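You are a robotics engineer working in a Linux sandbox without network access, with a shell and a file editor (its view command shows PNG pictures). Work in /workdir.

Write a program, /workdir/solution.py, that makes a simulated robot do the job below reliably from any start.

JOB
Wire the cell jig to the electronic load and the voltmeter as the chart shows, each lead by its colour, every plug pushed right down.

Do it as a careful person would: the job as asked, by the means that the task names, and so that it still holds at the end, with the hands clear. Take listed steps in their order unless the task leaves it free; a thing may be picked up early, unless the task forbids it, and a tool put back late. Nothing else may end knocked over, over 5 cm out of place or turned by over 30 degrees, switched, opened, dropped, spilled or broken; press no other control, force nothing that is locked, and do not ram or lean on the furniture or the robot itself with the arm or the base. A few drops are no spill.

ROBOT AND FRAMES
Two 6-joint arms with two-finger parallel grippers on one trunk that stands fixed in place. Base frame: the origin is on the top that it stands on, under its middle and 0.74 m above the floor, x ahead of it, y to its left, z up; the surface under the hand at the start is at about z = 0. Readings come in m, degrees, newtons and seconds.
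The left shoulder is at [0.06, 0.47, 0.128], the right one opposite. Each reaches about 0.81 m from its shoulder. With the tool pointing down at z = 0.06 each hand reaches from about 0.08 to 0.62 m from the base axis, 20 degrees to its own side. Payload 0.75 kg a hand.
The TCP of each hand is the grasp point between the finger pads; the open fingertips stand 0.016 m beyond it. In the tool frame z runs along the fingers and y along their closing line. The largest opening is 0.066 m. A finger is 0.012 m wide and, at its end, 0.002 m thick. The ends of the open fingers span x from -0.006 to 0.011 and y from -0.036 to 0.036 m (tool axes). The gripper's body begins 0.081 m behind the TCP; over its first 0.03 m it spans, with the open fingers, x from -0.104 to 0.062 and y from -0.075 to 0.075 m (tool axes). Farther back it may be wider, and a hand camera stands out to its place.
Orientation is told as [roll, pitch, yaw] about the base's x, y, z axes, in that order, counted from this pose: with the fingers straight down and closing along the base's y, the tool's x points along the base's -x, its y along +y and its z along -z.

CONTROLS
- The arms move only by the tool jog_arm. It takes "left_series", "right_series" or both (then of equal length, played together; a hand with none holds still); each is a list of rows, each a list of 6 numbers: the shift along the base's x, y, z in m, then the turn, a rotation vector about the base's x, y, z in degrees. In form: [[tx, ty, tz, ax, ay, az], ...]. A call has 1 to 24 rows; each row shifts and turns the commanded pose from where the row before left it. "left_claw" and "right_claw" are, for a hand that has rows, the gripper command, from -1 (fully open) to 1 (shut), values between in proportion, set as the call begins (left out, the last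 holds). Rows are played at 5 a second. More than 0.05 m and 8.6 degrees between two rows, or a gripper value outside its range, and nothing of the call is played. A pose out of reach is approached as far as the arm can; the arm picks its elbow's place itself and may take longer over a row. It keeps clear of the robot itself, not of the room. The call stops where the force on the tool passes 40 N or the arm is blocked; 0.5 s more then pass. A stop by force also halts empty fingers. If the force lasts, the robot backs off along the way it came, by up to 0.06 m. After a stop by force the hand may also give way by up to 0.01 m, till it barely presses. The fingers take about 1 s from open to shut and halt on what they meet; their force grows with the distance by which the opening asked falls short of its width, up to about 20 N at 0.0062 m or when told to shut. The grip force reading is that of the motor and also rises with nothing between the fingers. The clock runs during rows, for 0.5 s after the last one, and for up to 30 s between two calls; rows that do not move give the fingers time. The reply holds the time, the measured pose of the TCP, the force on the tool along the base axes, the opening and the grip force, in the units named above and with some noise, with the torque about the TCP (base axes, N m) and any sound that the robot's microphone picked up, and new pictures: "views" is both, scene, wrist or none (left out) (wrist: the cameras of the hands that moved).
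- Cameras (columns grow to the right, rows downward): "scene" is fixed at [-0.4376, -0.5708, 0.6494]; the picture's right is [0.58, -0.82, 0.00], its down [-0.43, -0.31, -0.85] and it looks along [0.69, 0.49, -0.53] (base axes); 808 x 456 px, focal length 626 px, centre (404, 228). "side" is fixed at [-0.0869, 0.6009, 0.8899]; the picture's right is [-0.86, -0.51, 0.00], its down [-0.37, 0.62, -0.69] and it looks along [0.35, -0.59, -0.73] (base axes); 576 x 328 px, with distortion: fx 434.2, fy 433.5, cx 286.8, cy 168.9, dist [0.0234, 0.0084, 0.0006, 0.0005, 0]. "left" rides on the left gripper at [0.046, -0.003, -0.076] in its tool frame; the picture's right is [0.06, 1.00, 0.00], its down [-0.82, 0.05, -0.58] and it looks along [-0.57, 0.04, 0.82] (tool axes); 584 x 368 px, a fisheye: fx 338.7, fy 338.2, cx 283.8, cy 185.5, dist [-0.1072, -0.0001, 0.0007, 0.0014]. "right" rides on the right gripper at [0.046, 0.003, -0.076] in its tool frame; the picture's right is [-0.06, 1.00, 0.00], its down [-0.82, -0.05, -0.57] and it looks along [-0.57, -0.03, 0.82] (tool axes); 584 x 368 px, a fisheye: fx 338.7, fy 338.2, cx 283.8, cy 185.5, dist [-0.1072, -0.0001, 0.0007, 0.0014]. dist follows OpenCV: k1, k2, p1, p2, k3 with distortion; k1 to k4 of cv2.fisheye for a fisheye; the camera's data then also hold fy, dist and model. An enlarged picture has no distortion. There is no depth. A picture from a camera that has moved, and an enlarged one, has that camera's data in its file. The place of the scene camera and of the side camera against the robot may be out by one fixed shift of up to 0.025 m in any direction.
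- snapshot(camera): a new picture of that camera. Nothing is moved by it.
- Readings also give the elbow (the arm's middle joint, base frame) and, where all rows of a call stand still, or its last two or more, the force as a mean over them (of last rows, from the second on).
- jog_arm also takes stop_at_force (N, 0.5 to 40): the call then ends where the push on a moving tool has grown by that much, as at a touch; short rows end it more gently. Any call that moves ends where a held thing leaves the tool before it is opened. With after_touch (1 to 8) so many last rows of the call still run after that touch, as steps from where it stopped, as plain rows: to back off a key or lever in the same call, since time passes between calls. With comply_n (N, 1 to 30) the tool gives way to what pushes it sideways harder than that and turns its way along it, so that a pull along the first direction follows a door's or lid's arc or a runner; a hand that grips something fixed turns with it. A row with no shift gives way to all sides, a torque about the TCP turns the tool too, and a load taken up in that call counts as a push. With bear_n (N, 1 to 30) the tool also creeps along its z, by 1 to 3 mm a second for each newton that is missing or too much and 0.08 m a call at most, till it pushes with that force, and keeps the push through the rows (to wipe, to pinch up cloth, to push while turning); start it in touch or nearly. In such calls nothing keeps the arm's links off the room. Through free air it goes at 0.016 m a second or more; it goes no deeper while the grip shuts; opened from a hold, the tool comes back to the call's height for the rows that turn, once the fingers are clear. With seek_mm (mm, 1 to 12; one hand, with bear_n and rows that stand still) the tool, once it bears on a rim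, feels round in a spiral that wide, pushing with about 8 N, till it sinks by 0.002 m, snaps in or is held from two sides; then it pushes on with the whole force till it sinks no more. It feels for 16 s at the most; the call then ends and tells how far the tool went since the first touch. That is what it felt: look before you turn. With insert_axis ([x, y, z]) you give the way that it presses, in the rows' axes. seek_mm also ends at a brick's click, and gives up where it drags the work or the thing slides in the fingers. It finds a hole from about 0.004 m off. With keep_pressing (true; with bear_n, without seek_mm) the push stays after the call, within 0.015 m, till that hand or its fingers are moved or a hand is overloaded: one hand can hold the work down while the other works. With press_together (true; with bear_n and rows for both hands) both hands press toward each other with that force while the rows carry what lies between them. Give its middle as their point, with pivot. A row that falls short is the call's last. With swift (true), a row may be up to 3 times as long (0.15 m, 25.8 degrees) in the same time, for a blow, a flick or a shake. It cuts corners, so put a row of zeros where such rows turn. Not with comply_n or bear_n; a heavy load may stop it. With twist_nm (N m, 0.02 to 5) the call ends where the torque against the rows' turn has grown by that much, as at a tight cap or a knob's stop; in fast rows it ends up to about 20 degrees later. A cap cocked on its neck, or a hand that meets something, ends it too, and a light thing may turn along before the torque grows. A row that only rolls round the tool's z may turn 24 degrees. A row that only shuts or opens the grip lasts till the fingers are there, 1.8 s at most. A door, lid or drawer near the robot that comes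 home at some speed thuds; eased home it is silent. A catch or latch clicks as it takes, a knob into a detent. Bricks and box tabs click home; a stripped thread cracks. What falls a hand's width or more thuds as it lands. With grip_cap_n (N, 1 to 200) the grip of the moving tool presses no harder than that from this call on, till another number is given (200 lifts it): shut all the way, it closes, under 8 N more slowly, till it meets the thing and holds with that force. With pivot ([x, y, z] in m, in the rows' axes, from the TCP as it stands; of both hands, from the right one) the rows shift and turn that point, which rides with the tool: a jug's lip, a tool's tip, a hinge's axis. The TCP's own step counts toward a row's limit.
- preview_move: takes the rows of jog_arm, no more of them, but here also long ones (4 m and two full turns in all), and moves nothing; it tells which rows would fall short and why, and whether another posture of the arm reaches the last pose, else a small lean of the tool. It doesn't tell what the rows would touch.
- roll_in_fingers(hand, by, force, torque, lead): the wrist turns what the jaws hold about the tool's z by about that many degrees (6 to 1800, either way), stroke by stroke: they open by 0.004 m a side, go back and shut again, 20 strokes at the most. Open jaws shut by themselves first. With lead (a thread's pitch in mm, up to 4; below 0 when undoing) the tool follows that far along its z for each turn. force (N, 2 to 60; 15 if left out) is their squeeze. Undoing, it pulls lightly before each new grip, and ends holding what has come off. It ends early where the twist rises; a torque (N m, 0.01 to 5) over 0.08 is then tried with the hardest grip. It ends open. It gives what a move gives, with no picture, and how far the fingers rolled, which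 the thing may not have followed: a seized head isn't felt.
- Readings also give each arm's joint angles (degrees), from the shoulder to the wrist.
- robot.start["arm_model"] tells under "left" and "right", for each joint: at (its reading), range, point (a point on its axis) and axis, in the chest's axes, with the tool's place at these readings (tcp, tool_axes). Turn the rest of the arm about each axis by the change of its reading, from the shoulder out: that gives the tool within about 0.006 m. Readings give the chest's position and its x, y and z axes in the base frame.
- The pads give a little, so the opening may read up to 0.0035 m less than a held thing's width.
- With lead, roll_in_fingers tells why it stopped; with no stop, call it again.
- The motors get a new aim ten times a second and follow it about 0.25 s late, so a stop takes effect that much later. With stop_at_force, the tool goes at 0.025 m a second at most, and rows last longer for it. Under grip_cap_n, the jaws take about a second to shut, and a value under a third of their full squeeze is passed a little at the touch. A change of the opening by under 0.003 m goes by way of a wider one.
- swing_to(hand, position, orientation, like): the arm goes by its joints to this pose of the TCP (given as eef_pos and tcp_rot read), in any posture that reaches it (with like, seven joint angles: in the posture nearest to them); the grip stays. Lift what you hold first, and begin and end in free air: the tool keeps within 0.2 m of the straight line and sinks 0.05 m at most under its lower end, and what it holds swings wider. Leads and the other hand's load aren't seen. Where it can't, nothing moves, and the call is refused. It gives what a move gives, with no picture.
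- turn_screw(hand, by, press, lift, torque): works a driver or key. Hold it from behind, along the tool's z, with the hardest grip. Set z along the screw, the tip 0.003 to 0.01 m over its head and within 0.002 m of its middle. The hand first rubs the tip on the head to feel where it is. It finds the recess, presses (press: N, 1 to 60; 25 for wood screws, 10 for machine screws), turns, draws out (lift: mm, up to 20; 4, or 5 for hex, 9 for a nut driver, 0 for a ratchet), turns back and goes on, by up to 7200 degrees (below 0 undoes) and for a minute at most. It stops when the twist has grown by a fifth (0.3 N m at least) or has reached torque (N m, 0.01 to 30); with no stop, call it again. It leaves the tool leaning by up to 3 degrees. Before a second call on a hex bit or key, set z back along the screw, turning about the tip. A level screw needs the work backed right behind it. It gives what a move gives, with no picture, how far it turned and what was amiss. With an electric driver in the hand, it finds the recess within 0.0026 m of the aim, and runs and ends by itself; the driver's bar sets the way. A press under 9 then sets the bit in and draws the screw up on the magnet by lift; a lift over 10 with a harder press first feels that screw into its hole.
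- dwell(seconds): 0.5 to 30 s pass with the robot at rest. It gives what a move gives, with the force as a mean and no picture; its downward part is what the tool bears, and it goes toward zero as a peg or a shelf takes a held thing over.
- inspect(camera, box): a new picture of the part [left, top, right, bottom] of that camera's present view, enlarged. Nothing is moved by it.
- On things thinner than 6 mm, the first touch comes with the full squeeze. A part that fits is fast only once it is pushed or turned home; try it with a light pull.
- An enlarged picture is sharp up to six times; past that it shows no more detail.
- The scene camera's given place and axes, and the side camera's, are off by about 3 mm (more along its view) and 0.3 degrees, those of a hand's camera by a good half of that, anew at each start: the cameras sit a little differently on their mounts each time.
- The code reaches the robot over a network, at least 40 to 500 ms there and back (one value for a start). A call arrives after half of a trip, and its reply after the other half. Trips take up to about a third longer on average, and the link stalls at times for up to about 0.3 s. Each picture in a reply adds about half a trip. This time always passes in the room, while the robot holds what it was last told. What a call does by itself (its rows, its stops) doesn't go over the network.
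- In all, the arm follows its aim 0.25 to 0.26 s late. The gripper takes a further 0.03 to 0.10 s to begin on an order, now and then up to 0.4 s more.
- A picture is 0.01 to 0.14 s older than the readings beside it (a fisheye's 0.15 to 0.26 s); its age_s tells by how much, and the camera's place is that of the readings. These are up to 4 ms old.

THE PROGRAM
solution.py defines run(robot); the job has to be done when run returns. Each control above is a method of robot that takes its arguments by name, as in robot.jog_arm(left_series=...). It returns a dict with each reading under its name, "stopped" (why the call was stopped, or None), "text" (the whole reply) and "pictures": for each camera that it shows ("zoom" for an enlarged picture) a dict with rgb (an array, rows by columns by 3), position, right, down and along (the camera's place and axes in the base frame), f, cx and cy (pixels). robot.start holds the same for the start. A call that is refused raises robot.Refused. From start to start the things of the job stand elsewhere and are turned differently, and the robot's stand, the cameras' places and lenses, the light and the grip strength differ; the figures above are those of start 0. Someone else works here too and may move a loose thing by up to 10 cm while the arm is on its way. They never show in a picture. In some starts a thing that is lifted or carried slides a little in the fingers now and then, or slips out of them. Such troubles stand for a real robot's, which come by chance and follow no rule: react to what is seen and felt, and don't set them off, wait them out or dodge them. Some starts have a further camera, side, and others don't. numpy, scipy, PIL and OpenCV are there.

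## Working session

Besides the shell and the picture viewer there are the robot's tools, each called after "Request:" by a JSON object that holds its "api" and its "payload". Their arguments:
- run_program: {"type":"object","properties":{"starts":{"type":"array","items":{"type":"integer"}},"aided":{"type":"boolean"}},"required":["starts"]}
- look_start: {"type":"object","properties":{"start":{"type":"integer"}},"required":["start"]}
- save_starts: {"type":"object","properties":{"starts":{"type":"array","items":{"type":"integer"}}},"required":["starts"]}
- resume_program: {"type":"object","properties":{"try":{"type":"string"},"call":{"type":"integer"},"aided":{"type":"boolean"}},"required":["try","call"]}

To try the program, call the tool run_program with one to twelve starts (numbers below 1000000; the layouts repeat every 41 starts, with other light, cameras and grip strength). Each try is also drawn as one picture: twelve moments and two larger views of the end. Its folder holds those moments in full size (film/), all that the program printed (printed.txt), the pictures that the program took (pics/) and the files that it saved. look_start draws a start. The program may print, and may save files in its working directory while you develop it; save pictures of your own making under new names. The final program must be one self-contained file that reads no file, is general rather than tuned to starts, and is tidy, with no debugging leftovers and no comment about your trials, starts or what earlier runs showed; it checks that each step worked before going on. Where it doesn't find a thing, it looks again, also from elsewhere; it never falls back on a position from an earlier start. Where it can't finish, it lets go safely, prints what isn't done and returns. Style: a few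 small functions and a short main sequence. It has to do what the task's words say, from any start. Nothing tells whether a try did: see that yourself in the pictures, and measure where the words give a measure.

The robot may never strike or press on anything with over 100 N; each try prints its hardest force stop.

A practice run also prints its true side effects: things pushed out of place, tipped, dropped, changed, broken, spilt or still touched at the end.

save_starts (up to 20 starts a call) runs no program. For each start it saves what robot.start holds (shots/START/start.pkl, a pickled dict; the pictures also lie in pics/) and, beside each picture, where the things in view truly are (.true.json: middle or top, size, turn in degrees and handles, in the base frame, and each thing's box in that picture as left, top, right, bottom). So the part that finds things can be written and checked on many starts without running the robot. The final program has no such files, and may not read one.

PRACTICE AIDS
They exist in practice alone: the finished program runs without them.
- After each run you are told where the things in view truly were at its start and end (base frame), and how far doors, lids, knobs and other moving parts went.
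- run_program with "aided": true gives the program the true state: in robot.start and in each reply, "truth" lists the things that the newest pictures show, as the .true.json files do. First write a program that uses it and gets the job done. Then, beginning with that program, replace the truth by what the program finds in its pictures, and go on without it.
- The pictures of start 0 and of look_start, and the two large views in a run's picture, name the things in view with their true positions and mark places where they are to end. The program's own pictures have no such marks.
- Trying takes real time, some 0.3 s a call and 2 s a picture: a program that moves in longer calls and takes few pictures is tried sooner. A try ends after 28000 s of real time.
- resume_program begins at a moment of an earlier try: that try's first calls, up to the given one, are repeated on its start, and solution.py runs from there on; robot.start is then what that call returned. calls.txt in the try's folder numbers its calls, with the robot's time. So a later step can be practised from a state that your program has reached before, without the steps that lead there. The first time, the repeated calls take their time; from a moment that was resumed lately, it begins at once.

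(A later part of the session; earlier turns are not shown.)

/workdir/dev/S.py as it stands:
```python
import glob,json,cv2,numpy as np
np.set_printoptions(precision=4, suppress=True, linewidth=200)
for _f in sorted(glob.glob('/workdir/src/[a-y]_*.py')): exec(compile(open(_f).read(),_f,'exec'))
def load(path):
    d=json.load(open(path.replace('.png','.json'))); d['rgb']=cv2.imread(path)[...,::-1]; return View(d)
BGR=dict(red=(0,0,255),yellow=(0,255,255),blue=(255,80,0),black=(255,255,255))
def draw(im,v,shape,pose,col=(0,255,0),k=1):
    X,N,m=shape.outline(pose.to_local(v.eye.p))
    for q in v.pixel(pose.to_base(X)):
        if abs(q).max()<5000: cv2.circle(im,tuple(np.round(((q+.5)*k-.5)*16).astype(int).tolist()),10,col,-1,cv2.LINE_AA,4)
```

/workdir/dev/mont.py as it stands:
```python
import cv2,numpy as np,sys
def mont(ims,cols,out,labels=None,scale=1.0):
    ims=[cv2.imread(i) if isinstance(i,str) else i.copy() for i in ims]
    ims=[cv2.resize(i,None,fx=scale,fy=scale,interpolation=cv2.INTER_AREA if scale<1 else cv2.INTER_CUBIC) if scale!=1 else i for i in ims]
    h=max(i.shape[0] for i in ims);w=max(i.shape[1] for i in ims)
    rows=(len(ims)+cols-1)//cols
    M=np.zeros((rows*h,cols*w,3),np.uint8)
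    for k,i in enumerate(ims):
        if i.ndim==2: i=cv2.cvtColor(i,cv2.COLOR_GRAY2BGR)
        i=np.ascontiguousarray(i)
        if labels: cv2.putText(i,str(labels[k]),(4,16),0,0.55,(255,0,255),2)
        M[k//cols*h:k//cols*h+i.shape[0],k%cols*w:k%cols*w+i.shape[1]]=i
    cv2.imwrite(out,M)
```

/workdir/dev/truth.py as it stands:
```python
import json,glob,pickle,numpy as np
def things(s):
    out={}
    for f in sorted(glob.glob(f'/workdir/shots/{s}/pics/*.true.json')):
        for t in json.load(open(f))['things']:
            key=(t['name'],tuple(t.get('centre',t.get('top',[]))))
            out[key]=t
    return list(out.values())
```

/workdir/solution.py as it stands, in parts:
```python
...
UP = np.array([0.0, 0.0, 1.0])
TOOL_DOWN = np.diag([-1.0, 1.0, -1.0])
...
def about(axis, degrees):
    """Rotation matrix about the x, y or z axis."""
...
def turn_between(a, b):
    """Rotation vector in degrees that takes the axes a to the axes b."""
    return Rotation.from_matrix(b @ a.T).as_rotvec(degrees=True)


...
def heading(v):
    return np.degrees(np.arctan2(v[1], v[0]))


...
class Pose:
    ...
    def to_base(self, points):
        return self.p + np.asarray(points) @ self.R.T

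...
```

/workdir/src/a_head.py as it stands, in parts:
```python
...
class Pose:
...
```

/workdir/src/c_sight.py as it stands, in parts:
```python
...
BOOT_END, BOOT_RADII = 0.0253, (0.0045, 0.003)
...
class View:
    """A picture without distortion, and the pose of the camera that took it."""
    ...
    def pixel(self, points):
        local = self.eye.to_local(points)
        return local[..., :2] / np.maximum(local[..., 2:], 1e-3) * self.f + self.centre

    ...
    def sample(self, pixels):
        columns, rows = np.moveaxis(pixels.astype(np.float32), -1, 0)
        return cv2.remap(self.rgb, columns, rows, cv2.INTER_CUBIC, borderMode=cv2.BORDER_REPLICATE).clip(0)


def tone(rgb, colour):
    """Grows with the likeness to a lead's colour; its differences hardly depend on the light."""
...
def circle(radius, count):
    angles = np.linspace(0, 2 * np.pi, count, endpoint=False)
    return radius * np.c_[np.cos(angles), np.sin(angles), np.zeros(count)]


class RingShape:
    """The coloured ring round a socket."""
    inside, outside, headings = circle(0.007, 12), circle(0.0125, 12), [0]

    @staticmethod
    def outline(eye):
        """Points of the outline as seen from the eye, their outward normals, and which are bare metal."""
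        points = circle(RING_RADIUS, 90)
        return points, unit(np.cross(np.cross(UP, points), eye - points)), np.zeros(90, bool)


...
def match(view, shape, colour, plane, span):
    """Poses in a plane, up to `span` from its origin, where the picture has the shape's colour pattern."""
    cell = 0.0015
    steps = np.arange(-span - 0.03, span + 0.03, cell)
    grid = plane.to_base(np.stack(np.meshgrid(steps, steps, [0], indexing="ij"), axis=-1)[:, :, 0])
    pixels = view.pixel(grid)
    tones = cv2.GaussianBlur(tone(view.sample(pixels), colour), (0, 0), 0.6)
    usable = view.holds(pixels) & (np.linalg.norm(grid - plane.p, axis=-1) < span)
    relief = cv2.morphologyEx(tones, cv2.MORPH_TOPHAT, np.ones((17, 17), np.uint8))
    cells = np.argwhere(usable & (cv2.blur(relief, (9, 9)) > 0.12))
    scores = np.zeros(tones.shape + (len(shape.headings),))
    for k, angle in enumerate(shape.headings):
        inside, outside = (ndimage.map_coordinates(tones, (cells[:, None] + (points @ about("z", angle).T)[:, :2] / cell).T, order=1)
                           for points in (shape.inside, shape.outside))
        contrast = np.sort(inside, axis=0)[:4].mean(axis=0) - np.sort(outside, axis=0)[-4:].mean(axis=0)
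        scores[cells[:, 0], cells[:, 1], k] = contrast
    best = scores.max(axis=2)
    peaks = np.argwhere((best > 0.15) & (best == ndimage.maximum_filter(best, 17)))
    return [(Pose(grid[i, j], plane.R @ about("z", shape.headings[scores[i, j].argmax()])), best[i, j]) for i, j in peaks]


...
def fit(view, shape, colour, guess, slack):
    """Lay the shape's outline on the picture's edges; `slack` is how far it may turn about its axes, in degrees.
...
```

```bash
cd /workdir/dev && cat ../runs/009_start1/log.txt && cat > t4.py <<'EOF'
from S import *
from mont import mont
ims=[]
for f in sorted(glob.glob('../runs/009_start1/pics/*zoom.png')):
    v=load(f); im=v.rgb[...,::-1].astype(np.uint8).copy(); R=[]
    for c in BGR:
        for g,sc in match(v,RingShape,c,Pose(np.r_[0.4,v.eye.p[1],0.04],np.eye(3)),0.15):
            p,q=fit(v,RingShape,c,g,(5,5,1))
            if q>0.5: print(f[-12:-9],c,'%.2f/%.2f'%(sc,q),g.p,p.p,p.R[:,2]); draw(im,v,RingShape,p)
    ims.append(im)
mont(ims,4,'v/a.png',None,0.8)
EOF
python t4.py
```

```text
[ 64.8   16.49 102.59 -64.39  38.01  90.12]
0 [ 0.02 -0.9   0.53 -0.22 -0.4  -0.69] [-0.02  0.9  -0.53  0.22  0.4   0.69]
1 [ 0.04 -0.88  0.84 -0.13 -0.38  0.48] [ 0.16  1.08 -0.64  0.93  0.98  0.32]
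2 [ 0.08 -0.78  1.12  0.72  0.19  1.17] [ 0.32  1.18 -0.72  0.88  1.01  0.43]
3 [ 0.34 -0.49  1.16  1.93  1.28  1.8 ] [ 0.26  1.09 -0.56  0.47  0.52  0.6 ]
4 [ 0.67 -0.36  1.44  1.95  1.81  3.14] [ 0.13  1.16 -0.64  1.25  0.59  0.06]
5 [ 0.88 -0.03  1.4   3.19  2.42  3.52] [ 0.12  1.03 -0.4   0.81  0.58  0.48]
6 [ 1.   -0.02  1.94  3.84  2.71  4.2 ] [ 0.2   1.22 -0.74  0.96  0.89  0.6 ]
7 [1.32 0.11 2.19 4.84 3.64 5.06] [ 0.08  1.29 -0.79  0.76  0.56  0.54]
8 [1.55 0.59 2.36 5.1  4.07 6.59] [ 0.05  1.01 -0.76  1.3   0.73 -0.19]
7 [1.55 0.64 2.34 4.86 3.97 5.75] [-0.15  0.76 -0.94  0.74  0.23 -0.15]
6 [1.34 0.65 2.33 4.13 3.32 4.71] [-0.14  0.55 -1.13  0.67  0.28  0.09]
5 [1.16 0.65 2.33 3.22 2.8  4.04] [-0.16  0.35 -1.33  0.78  0.2  -0.04]
4 [0.8  0.63 2.36 2.55 1.97 2.98] [-0.    0.17 -1.56  0.65  0.43  0.22]
3 [0.64 0.64 2.02 1.92 1.58 2.51] [-0.04 -0.04 -1.42  0.48  0.22 -0.11]
2 [0.31 0.65 1.73 1.21 0.69 1.58] [ 0.09 -0.25 -1.33  0.39  0.51  0.02]
1 [ 0.03  0.58  1.57  0.61 -0.14  0.45] [ 0.17 -0.38 -1.37  0.19  0.74  0.35]
0 [-0.09  0.56  1.29 -0.73 -0.8   0.23] [ 0.09 -0.56 -1.29  0.73  0.8  -0.23]
-1 [-0.44  0.34  1.   -1.04 -1.49 -1.38] [ 0.24 -0.54 -1.2   0.24  0.89  0.58]
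-2 [-0.5   0.2   0.84 -2.45 -1.94 -1.55] [ 0.1  -0.6  -1.24  0.85  0.74 -0.05]
-3 [-0.64  0.04  0.62 -2.97 -2.38 -2.7 ] [ 0.04 -0.64 -1.22  0.57  0.58  0.3 ]
-4 [-0.79 -0.14  0.27 -3.31 -2.82 -4.  ] [-0.01 -0.66 -1.07  0.11  0.42  0.8 ]
-5 [-1.12 -0.42  0.26 -4.42 -3.89 -4.38] [ 0.12 -0.58 -1.26  0.42  0.89  0.38]
-6 [-1.27 -0.58  0.02 -5.17 -4.33 -5.23] [ 0.07 -0.62 -1.22  0.37  0.73  0.43]
-7 [-1.47 -0.69 -0.19 -6.   -4.75 -5.69] [ 0.07 -0.71 -1.21  0.4   0.55  0.09]
-8 [-1.74 -1.06 -0.33 -7.03 -5.67 -6.52] [ 0.14 -0.54 -1.27  0.63  0.87  0.12]
-7 [-1.73 -1.12 -0.31 -6.67 -5.2  -5.64] [ 0.33 -0.28 -1.09  1.07  1.    0.04]
-6 [-1.61 -1.09 -0.33 -5.77 -4.73 -4.83] [ 0.41 -0.11 -0.87  0.97  1.13  0.03]
-5 [-1.41 -1.18 -0.27 -4.67 -4.2  -4.77] [ 0.41  0.18 -0.73  0.67  1.2   0.77]
-4 [-1.15 -1.12 -0.31 -4.   -3.35 -3.61] [ 0.35  0.32 -0.49  0.8   0.95  0.41]
-3 [-1.03 -1.13 -0.19 -2.97 -2.77 -3.05] [ 0.43  0.53 -0.41  0.57  0.97  0.65]
-2 [-0.82 -1.15  0.24 -2.6  -2.37 -1.99] [ 0.42  0.75 -0.64  1.    1.17  0.39]
-1 [-0.77 -1.13  0.35 -1.2  -1.97 -1.51] [ 0.57  0.93 -0.55  0.4   1.37  0.71]
0 [-0.38 -1.08  0.61 -0.91 -1.15 -0.5 ] [ 0.38  1.08 -0.61  0.91  1.15  0.5 ]
1 [-0.25 -0.84  0.66  0.37 -0.42 -0.23] [ 0.45  1.04 -0.46  0.43  1.02  1.03]
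2 [ 0.1  -0.68  0.86  0.74  0.49  1.02] [ 0.3   1.08 -0.46  0.86  0.71  0.58]
dither [ 0.61 -2.62 -3.16] [ 0.34  0.1  -0.74  0.49  0.69  0.45]
dither [ 1.14 -1.91 -2.5 ] [ 0.36  0.14 -0.82  0.91  0.95  0.12]
dither [ 2.39 -2.17 -1.3 ] [ 0.47  0.17 -0.79  1.38  0.96 -0.35]
dither [ 0.54 -2.15 -3.74] [ 0.28 -0.05 -0.57  0.27  0.54  0.61]
dither [ 1.38 -2.44 -2.87] [ 0.51  0.2  -1.    1.13  1.29  0.02]
dither [ 0.39 -4.01 -3.26] [ 0.32  0.29 -1.11  0.79  0.64  0.17]
dither [ 1.   -3.66 -3.95] [ 0.54  0.24 -1.14  0.83  1.19  0.04]
dither [-1.09 -2.93 -1.96] [ 0.12  0.41 -1.01  0.53  0.55  0.5 ]
dither [-1.05 -1.94 -4.06] [ 0.09  0.07 -0.88  0.61  0.6   0.37]
dither [-2.99 -2.37 -3.71] [-0.13  0.3  -1.16  0.69  0.45  0.13]
dither [-2.22 -2.72 -4.46] [-0.04  0.15 -1.05  0.62  0.39  0.28]
dither [-1.54 -2.81 -4.16] [ 0.03  0.1  -0.85  0.26  0.27  0.77]
dither [-1.57 -1.33 -3.54] [ 0.02  0.12 -0.85  0.49  0.65  0.65]
dither [-0.32 -2.34 -4.15] [ 0.28  0.09 -0.82  0.24  0.8   0.82]
005 red 0.81/1.00 [0.409  0.0422 0.04  ] [0.4122 0.0304 0.0193] [-0.0163  0.0128  0.9998]
005 red 0.89/1.00 [0.412  0.2207 0.04  ] [0.4136 0.2234 0.0299] [-0.0121  0.0018  0.9999]
005 black 0.98/1.00 [0.4075 0.1727 0.04  ] [0.4088 0.172  0.03  ] [-0.0107 -0.0006  0.9999]
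008 yellow 0.78/0.99 [ 0.388  -0.2487  0.04  ] [ 0.3873 -0.2495  0.0375] [ 0.0031 -0.0151  0.9999]
008 blue 1.39/0.99 [ 0.3895 -0.1992  0.04  ] [ 0.3895 -0.1988  0.037 ] [ 0.0028 -0.0176  0.9998]
012 yellow 0.88/0.99 [0.4015 0.0055 0.04  ] [0.401  0.0051 0.0393] [ 0.0089 -0.0314  0.9995]
012 blue 1.53/1.00 [ 0.376 -0.203  0.04 ] [ 0.3765 -0.2064  0.0361] [ 0.0178 -0.0324  0.9993]
012 blue 0.82/0.99 [ 0.3985 -0.0395  0.04  ] [ 0.3991 -0.0399  0.037 ] [ 0.0099 -0.0256  0.9996]
012 black 0.20/1.00 [ 0.376 -0.203  0.04 ] [ 0.3765 -0.2064  0.0361] [ 0.0178 -0.0324  0.9993]
012 black 0.93/0.99 [ 0.3955 -0.0845  0.04  ] [ 0.3973 -0.0852  0.0341] [ 0.008  -0.0223  0.9997]
012 black 0.19/0.99 [ 0.3985 -0.041   0.04  ] [ 0.3991 -0.0399  0.037 ] [ 0.0098 -0.0255  0.9996]
016 red 0.81/1.00 [0.4015 0.0325 0.04  ] [0.4072 0.0311 0.0217] [-0.0147  0.003   0.9999]
016 yellow 0.78/0.99 [ 0.4015 -0.011   0.04  ] [ 0.4071 -0.0144  0.0225] [-0.014   0.0131  0.9998]
```

View /workdir/dev/v/a.png

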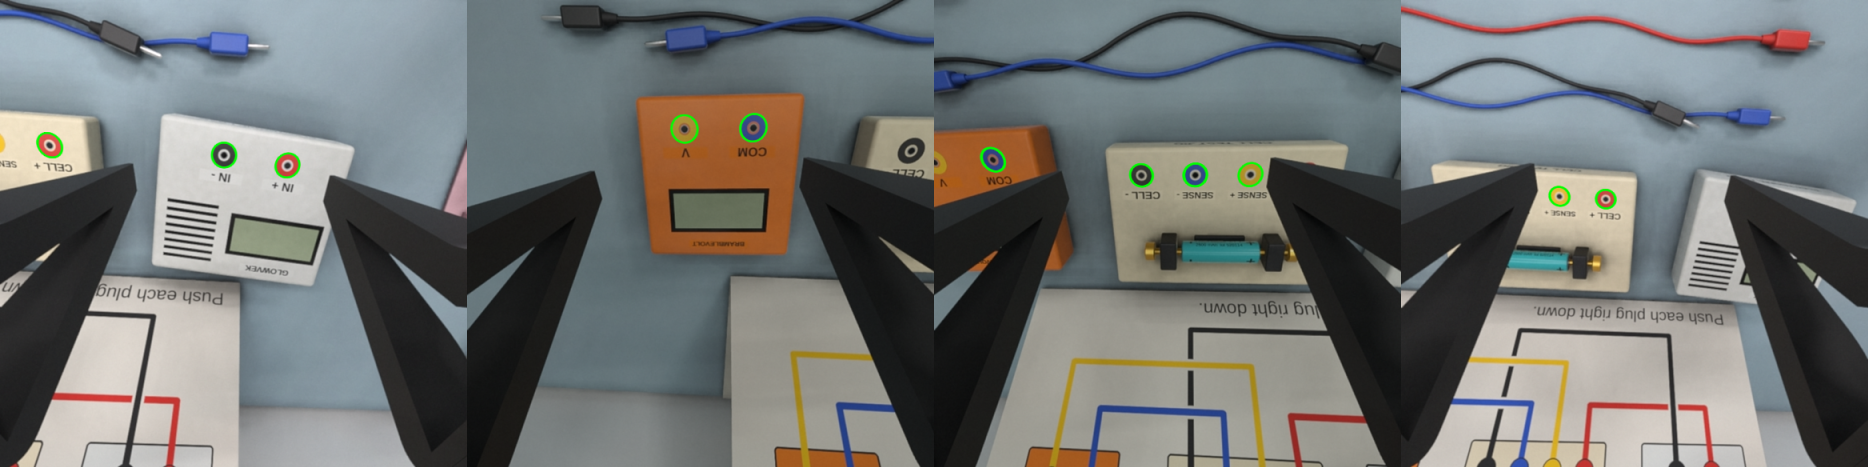

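```bash
cd /workdir && python - <<'EOF'
import pickle
s=pickle.load(open('shots/1/start.pkl','rb')); print(s['arm_model']['right']['range'],s['arm_model']['left']['range'],s['right_joint angles'],s['left_joint angles'],s['right_eef_pos'],s['left_eef_pos'])
import numpy as np
P=np.array([np.r_[s['left_eef_pos'],s['right_eef_pos']] for s in (pickle.load(open(f'shots/{k}/start.pkl','rb')) for k in range(40))]); print(P.min(0),P.max(0))
EOF
cat > src/b_arm.py <<'EOF'
# ---------------------------------------------------------------- arms

UPPER_ARM, UPPER_ARM_LEAN, FOREARM, HAND = 0.3059, 11.23, 0.3, 0.1997
WRIST_TO_TOOL = about("y", 90)
JOINT_LOW = np.array([-172, -100, 18, -172, 0, -173])
JOINT_HIGH = np.array([172, 68, 160, 172, 123, 173])
STICTION = np.array([0.06, 0.7, 0.27, 0, 0, 0])  # degrees by which friction lets a joint trail its aim
FULL_OPENING = 0.066


class Arm:
    """One arm: its readings, the pose it was last told (`aim`) and its moves."""

    def __init__(self, robot, name):
        self.robot, self.name = robot, name
        self.side = 1 if name == "left" else -1
        self.shoulder = np.add(robot.start["chest position"], robot.start["arm_model"][name]["point"][1])
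        self.read(robot.start)
        self.aim, self.windup = self.pose, np.zeros(6)

    def read(self, reply):
        turn = Rotation.from_euler("xyz", reply[self.name + "_tcp_rot"], degrees=True)
        self.pose = Pose(np.array(reply[self.name + "_eef_pos"]), turn.as_matrix() @ TOOL_DOWN)
        self.joints = np.delete(reply[self.name + "_joint angles"], 2)
        self.joints[[0, 3, 5]] *= -self.side
        self.width = reply[self.name + "_width"]
        self.force = np.array(reply[self.name + "_force"])
        self.heard = str(reply.get("heard", ""))
        self.reply = reply  #dev

    def elbow_at(self, q):
        return self.shoulder + about("z", q[0]) @ about("y", q[1] + UPPER_ARM_LEAN) @ UP * UPPER_ARM

    def pose_at(self, q):
        forearm = about("z", q[0]) @ about("y", q[1] + q[2] - 90)
        axes = forearm @ about("x", q[3]) @ about("y", q[4]) @ about("x", q[5]) @ WRIST_TO_TOOL
        return Pose(self.elbow_at(q) + FOREARM * forearm[:, 0] + HAND * axes[:, 2], axes)

    def angles(self, pose):
        """Joint angles for a pose of the TCP, whether within the joints' ranges or not."""
        wrist = pose.p - HAND * pose.R[:, 2] - self.shoulder
        span = np.linalg.norm(wrist)
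        rise = np.degrees(np.arcsin(wrist[2] / span))
        upper, fore = (np.degrees(np.arccos(np.clip((span ** 2 + a ** 2 - b ** 2) / (2 * span * a), -1, 1)))
                       for a, b in ((UPPER_ARM, FOREARM), (FOREARM, UPPER_ARM)))
        waist, shoulder = heading(wrist), 90 - rise - upper - UPPER_ARM_LEAN
        rest = (about("z", waist) @ about("y", fore - rise)).T @ pose.R @ WRIST_TO_TOOL.T
        hand = (np.arctan2(rest[1, 0], -rest[2, 0]), np.arccos(np.clip(rest[0, 0], -1, 1)),
                np.arctan2(rest[0, 1], rest[0, 2]))
        return np.r_[waist, shoulder, fore - rise + 90 - shoulder, np.degrees(hand)]

    def margin(self, pose):
        """Degrees left to the nearest joint limit; below 0 the pose is out of reach."""
        q = self.angles(pose)
        return np.minimum(q - JOINT_LOW, JOINT_HIGH - q).min()

    def play(self, poses, opening=None):
        """Lead the aim through the poses. False where the arm was stopped or fell short."""
        claw = {} if opening is None else {self.name + "_claw": 1 - 2 * opening / FULL_OPENING}
        for first in range(0, len(poses), 24):
            legs = list(zip([self.aim] + poses[first:], poses[first:first + 24]))
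            rows = [np.r_[b.p - a.p, turn_between(a.R, b.R)].tolist() for a, b in legs]
            reply = self.robot.jog_arm(**{self.name + "_series": rows}, **claw)
            self.read(reply)
            for a, b in legs:
                self.aim, self.windup = b, np.clip(self.windup + self.angles(b) - self.angles(a), -STICTION, STICTION)
            note_move(self, reply, len(rows))  #dev
            if reply["stopped"] or np.linalg.norm(self.aim.p - self.pose.p) > 0.045:
                self.aim = self.pose
                return False
        return True

    def line(self, start, goal, step):
        """Poses along a straight line. A wide turn goes the way that the joints can follow."""
        turn = turn_between(start.R, goal.R)
        q0, q1 = self.angles(start), self.angles(goal)
        for count in itertools.count(1 + int(np.linalg.norm(goal.p - start.p) / step)):
            poses = [Pose(start.p + t * (goal.p - start.p),
                          self.pose_at(q0 + t * (q1 - q0)).R if np.linalg.norm(turn) > 25
                          else Rotation.from_rotvec(t * turn, degrees=True).as_matrix() @ start.R)
                     for t in np.arange(1, count + 1) / count]
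            if all(np.linalg.norm(turn_between(a.R, b.R)) < 8.4 for a, b in zip([start] + poses, poses)):
                return poses

    def move(self, *goals, step=0.04, opening=None):
        legs = zip((self.aim,) + goals, goals)
        return self.play([pose for a, b in legs for pose in self.line(a, b, step)], opening)

    def steer(self, goal, step=0.015, opening=None):
        """A short, exact move: it allows for the present sag and for the friction of joints that turn back."""
        aim = Pose(goal.p + self.aim.p - self.pose.p, goal.R @ self.pose.R.T @ self.aim.R)
        windup = STICTION * np.tanh((self.angles(goal) - self.angles(self.pose)) / 0.1)
        if self.margin(aim) > -5:
            aim = self.pose_at(self.angles(aim) + windup - self.windup)
        return self.move(aim, step=step, opening=opening)

    def grip(self, opening):
        self.play([self.aim], opening)

    def look(self, box):
        note_look(self)  #dev
        return View(self.robot.inspect(camera=self.name, box=list(box))["pictures"]["zoom"])


EOF
python - <<'EOF'
p='/workdir/src/c_sight.py'; s=open(p).read()
s=s.replace("circle(0.0125, 12)","circle(0.0135, 12)")
s+='''def sightings(view, shape, colour, plane, span, slack, least=0.45):
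    """The poses of all things of that shape and colour near a plane, the clearest first."""
    found = []
    for guess, contrast in match(view, shape, colour, plane, span):
        pose, agreement = fit(view, shape, colour, guess, slack)
        note("    seen", shape.__name__[:4], colour, "%.2f/%.2f" % (contrast, agreement), mm(pose.p), angles(pose), level=2)  #dev
        if agreement > least:
            found.append((contrast * agreement ** 2, pose))
            note_fit(view, shape, pose, contrast, agreement)  #dev
    return [pose for _, pose in sorted(found, key=lambda item: -item[0])]


def has_cable(view, colour, plug):
    """Whether a cable of the plug's colour leaves its boot."""
    strips = np.array([[(-x, y, 0) for x in np.linspace(0.003, 0.024, 8)] for y in (0, -0.006, 0.006)])
    for bend, droop in itertools.product(range(-40, 41, 5), (-15, 0, 15)):
        points = strips @ (about("z", bend) @ about("y", droop)).T - [BOOT_END, 0, 0]
        middle, left, right = tone(view.sample(view.pixel(plug.to_base(points))), colour)
        if np.percentile(middle - np.maximum(left, right), 30) > 0.2:
            return True
    return False


'''
s=s.replace("(best > 0.15)","(best > 0.22)")
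open(p,'w').write(s)
EOF
cat > src/z_dev.py <<'EOF'
import json as _json, time as _time
np.set_printoptions(precision=1, suppress=True, linewidth=250)
_LOG = {}
_STATE = dict(calls=0, t=0.0, truth=[])
def _file(name):
    if name not in _LOG: _LOG[name] = open(name, "w")
    return _LOG[name]
def note(*a, level=1):
    s = " ".join(str(x) for x in a)
    print("%4d %6.1f %s" % (_STATE["calls"], _STATE["t"], s), file=_file("log2.txt"), flush=True)
    if level == 1: print("%4d %6.1f %s" % (_STATE["calls"], _STATE["t"], s), file=_file("log.txt"), flush=True)
def mm(v): return "[" + " ".join("%.1f" % (1000 * x) for x in np.ravel(v)) + "]"
def angles(pose): return "ypr[%.0f %.1f %.1f]" % tuple(Rotation.from_matrix(pose.R).as_euler("ZYX", degrees=True))
def note_move(arm, r, n):
    odd = r["stopped"] or r.get("heard") or abs(arm.angles(arm.pose) - arm.joints).max() > 20 or "short" in r["text"]
    note("    mv", arm.name[0], n, mm(arm.pose.p), "trail", mm(arm.pose.p - arm.aim.p), "F", arm.force, "w %.1f" % (1000 * arm.width), "q", arm.joints.round().astype(int), *(["!!", r["stopped"], r.get("heard"), r["text"][:200] if "short" in r["text"] else ""] if odd else []), level=1 if odd else 2)
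    print(_json.dumps(dict(n=_STATE["calls"], arm=arm.name, aim=arm.angles(arm.aim).tolist(), q=arm.angles(arm.pose).tolist(), F=arm.force.tolist(), M=r[arm.name + "_moment"], text=r["text"][:300] if odd else "")), file=_file("moves.jsonl"), flush=True)
def note_look(arm): pass
def note_fit(view, shape, pose, contrast, agreement):
    print(_json.dumps(dict(n=_STATE["calls"], eye=view.eye.p.tolist(), shape=shape.__name__, p=pose.p.tolist(), R=pose.R.tolist(), c=float(contrast), q=float(agreement))), file=_file("fits.jsonl"), flush=True)
def true_plug(colour, near):
    T = [t for t in _STATE["truth"] if t["name"] == colour + " banana plug"]
    if not T: return ""
    t = min(T, key=lambda t: np.linalg.norm(np.subtract(t["centre"], near)))
    return "TRUE %s tilt %s" % (t["centre"], t.get("tilt"))
class _Spy:
    def __init__(s, robot): s._r = robot; s.start = robot.start; s.Refused = robot.Refused
    def __getattr__(s, name):
        def call(**k):
            r = getattr(s._r, name)(**k); _STATE["calls"] += 1; _STATE["t"] = r.get("t", _STATE["t"])
            if r.get("truth"): _STATE["truth"] = r["truth"]
            return r
        return call
_run = run
def run(robot):
    t0 = _time.time()
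    try: _run(_Spy(robot))
    finally: note("END wall %.0f cpu %.0f" % (_time.time() - t0, _time.process_time()))
EOF
cat > build.py <<'EOF'
import glob,sys
final=len(sys.argv)>1 and sys.argv[1]=='final'
s=''.join(open(f).read() for f in sorted(glob.glob('/workdir/src/[a-y]_*.py')))
if final: s=''.join(l for l in s.splitlines(True) if not l.rstrip().endswith('#dev'))
else:
    for x in sys.argv[1:]: s+='\n\n'+open(x).read()
    s+='\n\n'+open('/workdir/src/z_dev.py').read()
open('/workdir/solution.py','w').write(s); compile(s,'solution.py','exec'); print(s.count('\n'),'lines')
EOF
cat >> dev/S.py <<'EOF'
def note(*a,**k): pass
note_fit=note_move=note_look=true_plug=note
def mm(v): return "[" + " ".join("%.1f" % (1000 * x) for x in np.ravel(v)) + "]"
def angles(pose): return "ypr[%.0f %.1f %.1f]" % tuple(Rotation.from_matrix(pose.R).as_euler("ZYX", degrees=True))
EOF
cd dev && cat > t1.py <<'EOF'
from S import *
from truth import things
n=0
for s in (0,4,6,9,14,23,26,39):
    T=things(s)
    for f in sorted(glob.glob(f'../runs/008_start{s}/pics/*zoom.png')):
        v=load(f); out=[]
        for c in BGR:
            tr=np.array([t['centre'] for t in T if t['name']==c+' banana plug'])
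            for p in sightings(v,PlugShape,c,Pose(np.r_[0.22,v.eye.p[1],0.007],np.eye(3)),0.35,(3,5,30)):
                real=np.linalg.norm((tr-p.p)[:,:2],axis=1).min()<0.05; cab=has_cable(v,c,p); n+=real and cab
                if real!=cab: print(s,f[-12:-9],c,'real',real,'cable',cab,mm(p.p),v.pixel(p.p).round())
print(n)
EOF
python t1.py
```

```text
[[-175.0, 175.0], [-104.0, 70.0], [0.0, 0.0], [2.0, 178.0], [-175.0, 175.0], [-105.0, 126.0], [-175.0, 175.0]] [[-175.0, 175.0], [-104.0, 70.0], [0.0, 0.0], [2.0, 178.0], [-175.0, 175.0], [-105.0, 126.0], [-175.0, 175.0]] [49.7, 3.3, 0.0, 75.9, 0.1, 101.6, 49.4] [53.7, 25.6, 0.0, 54.9, 0.1, 100.4, 53.3] [0.298, -0.1884, 0.2803] [0.3412, 0.0861, 0.2223]
[ 2.722e-01 -2.000e-04  2.034e-01  2.738e-01 -4.698e-01  2.033e-01] [ 0.3965  0.4708  0.3022  0.4116 -0.0165  0.3523]
4 003 black real True cable False [212.7 138.4 35.4] [188. 222.]
9 006 yellow real True cable False [117.6 -199.5 -23.3] [ 13. 115.]
14 006 black real True cable False [216.1 399.3 11.7] [547. 245.]
23 003 blue real True cable False [280.2 115.2 6.8] [180. 273.]
113
```

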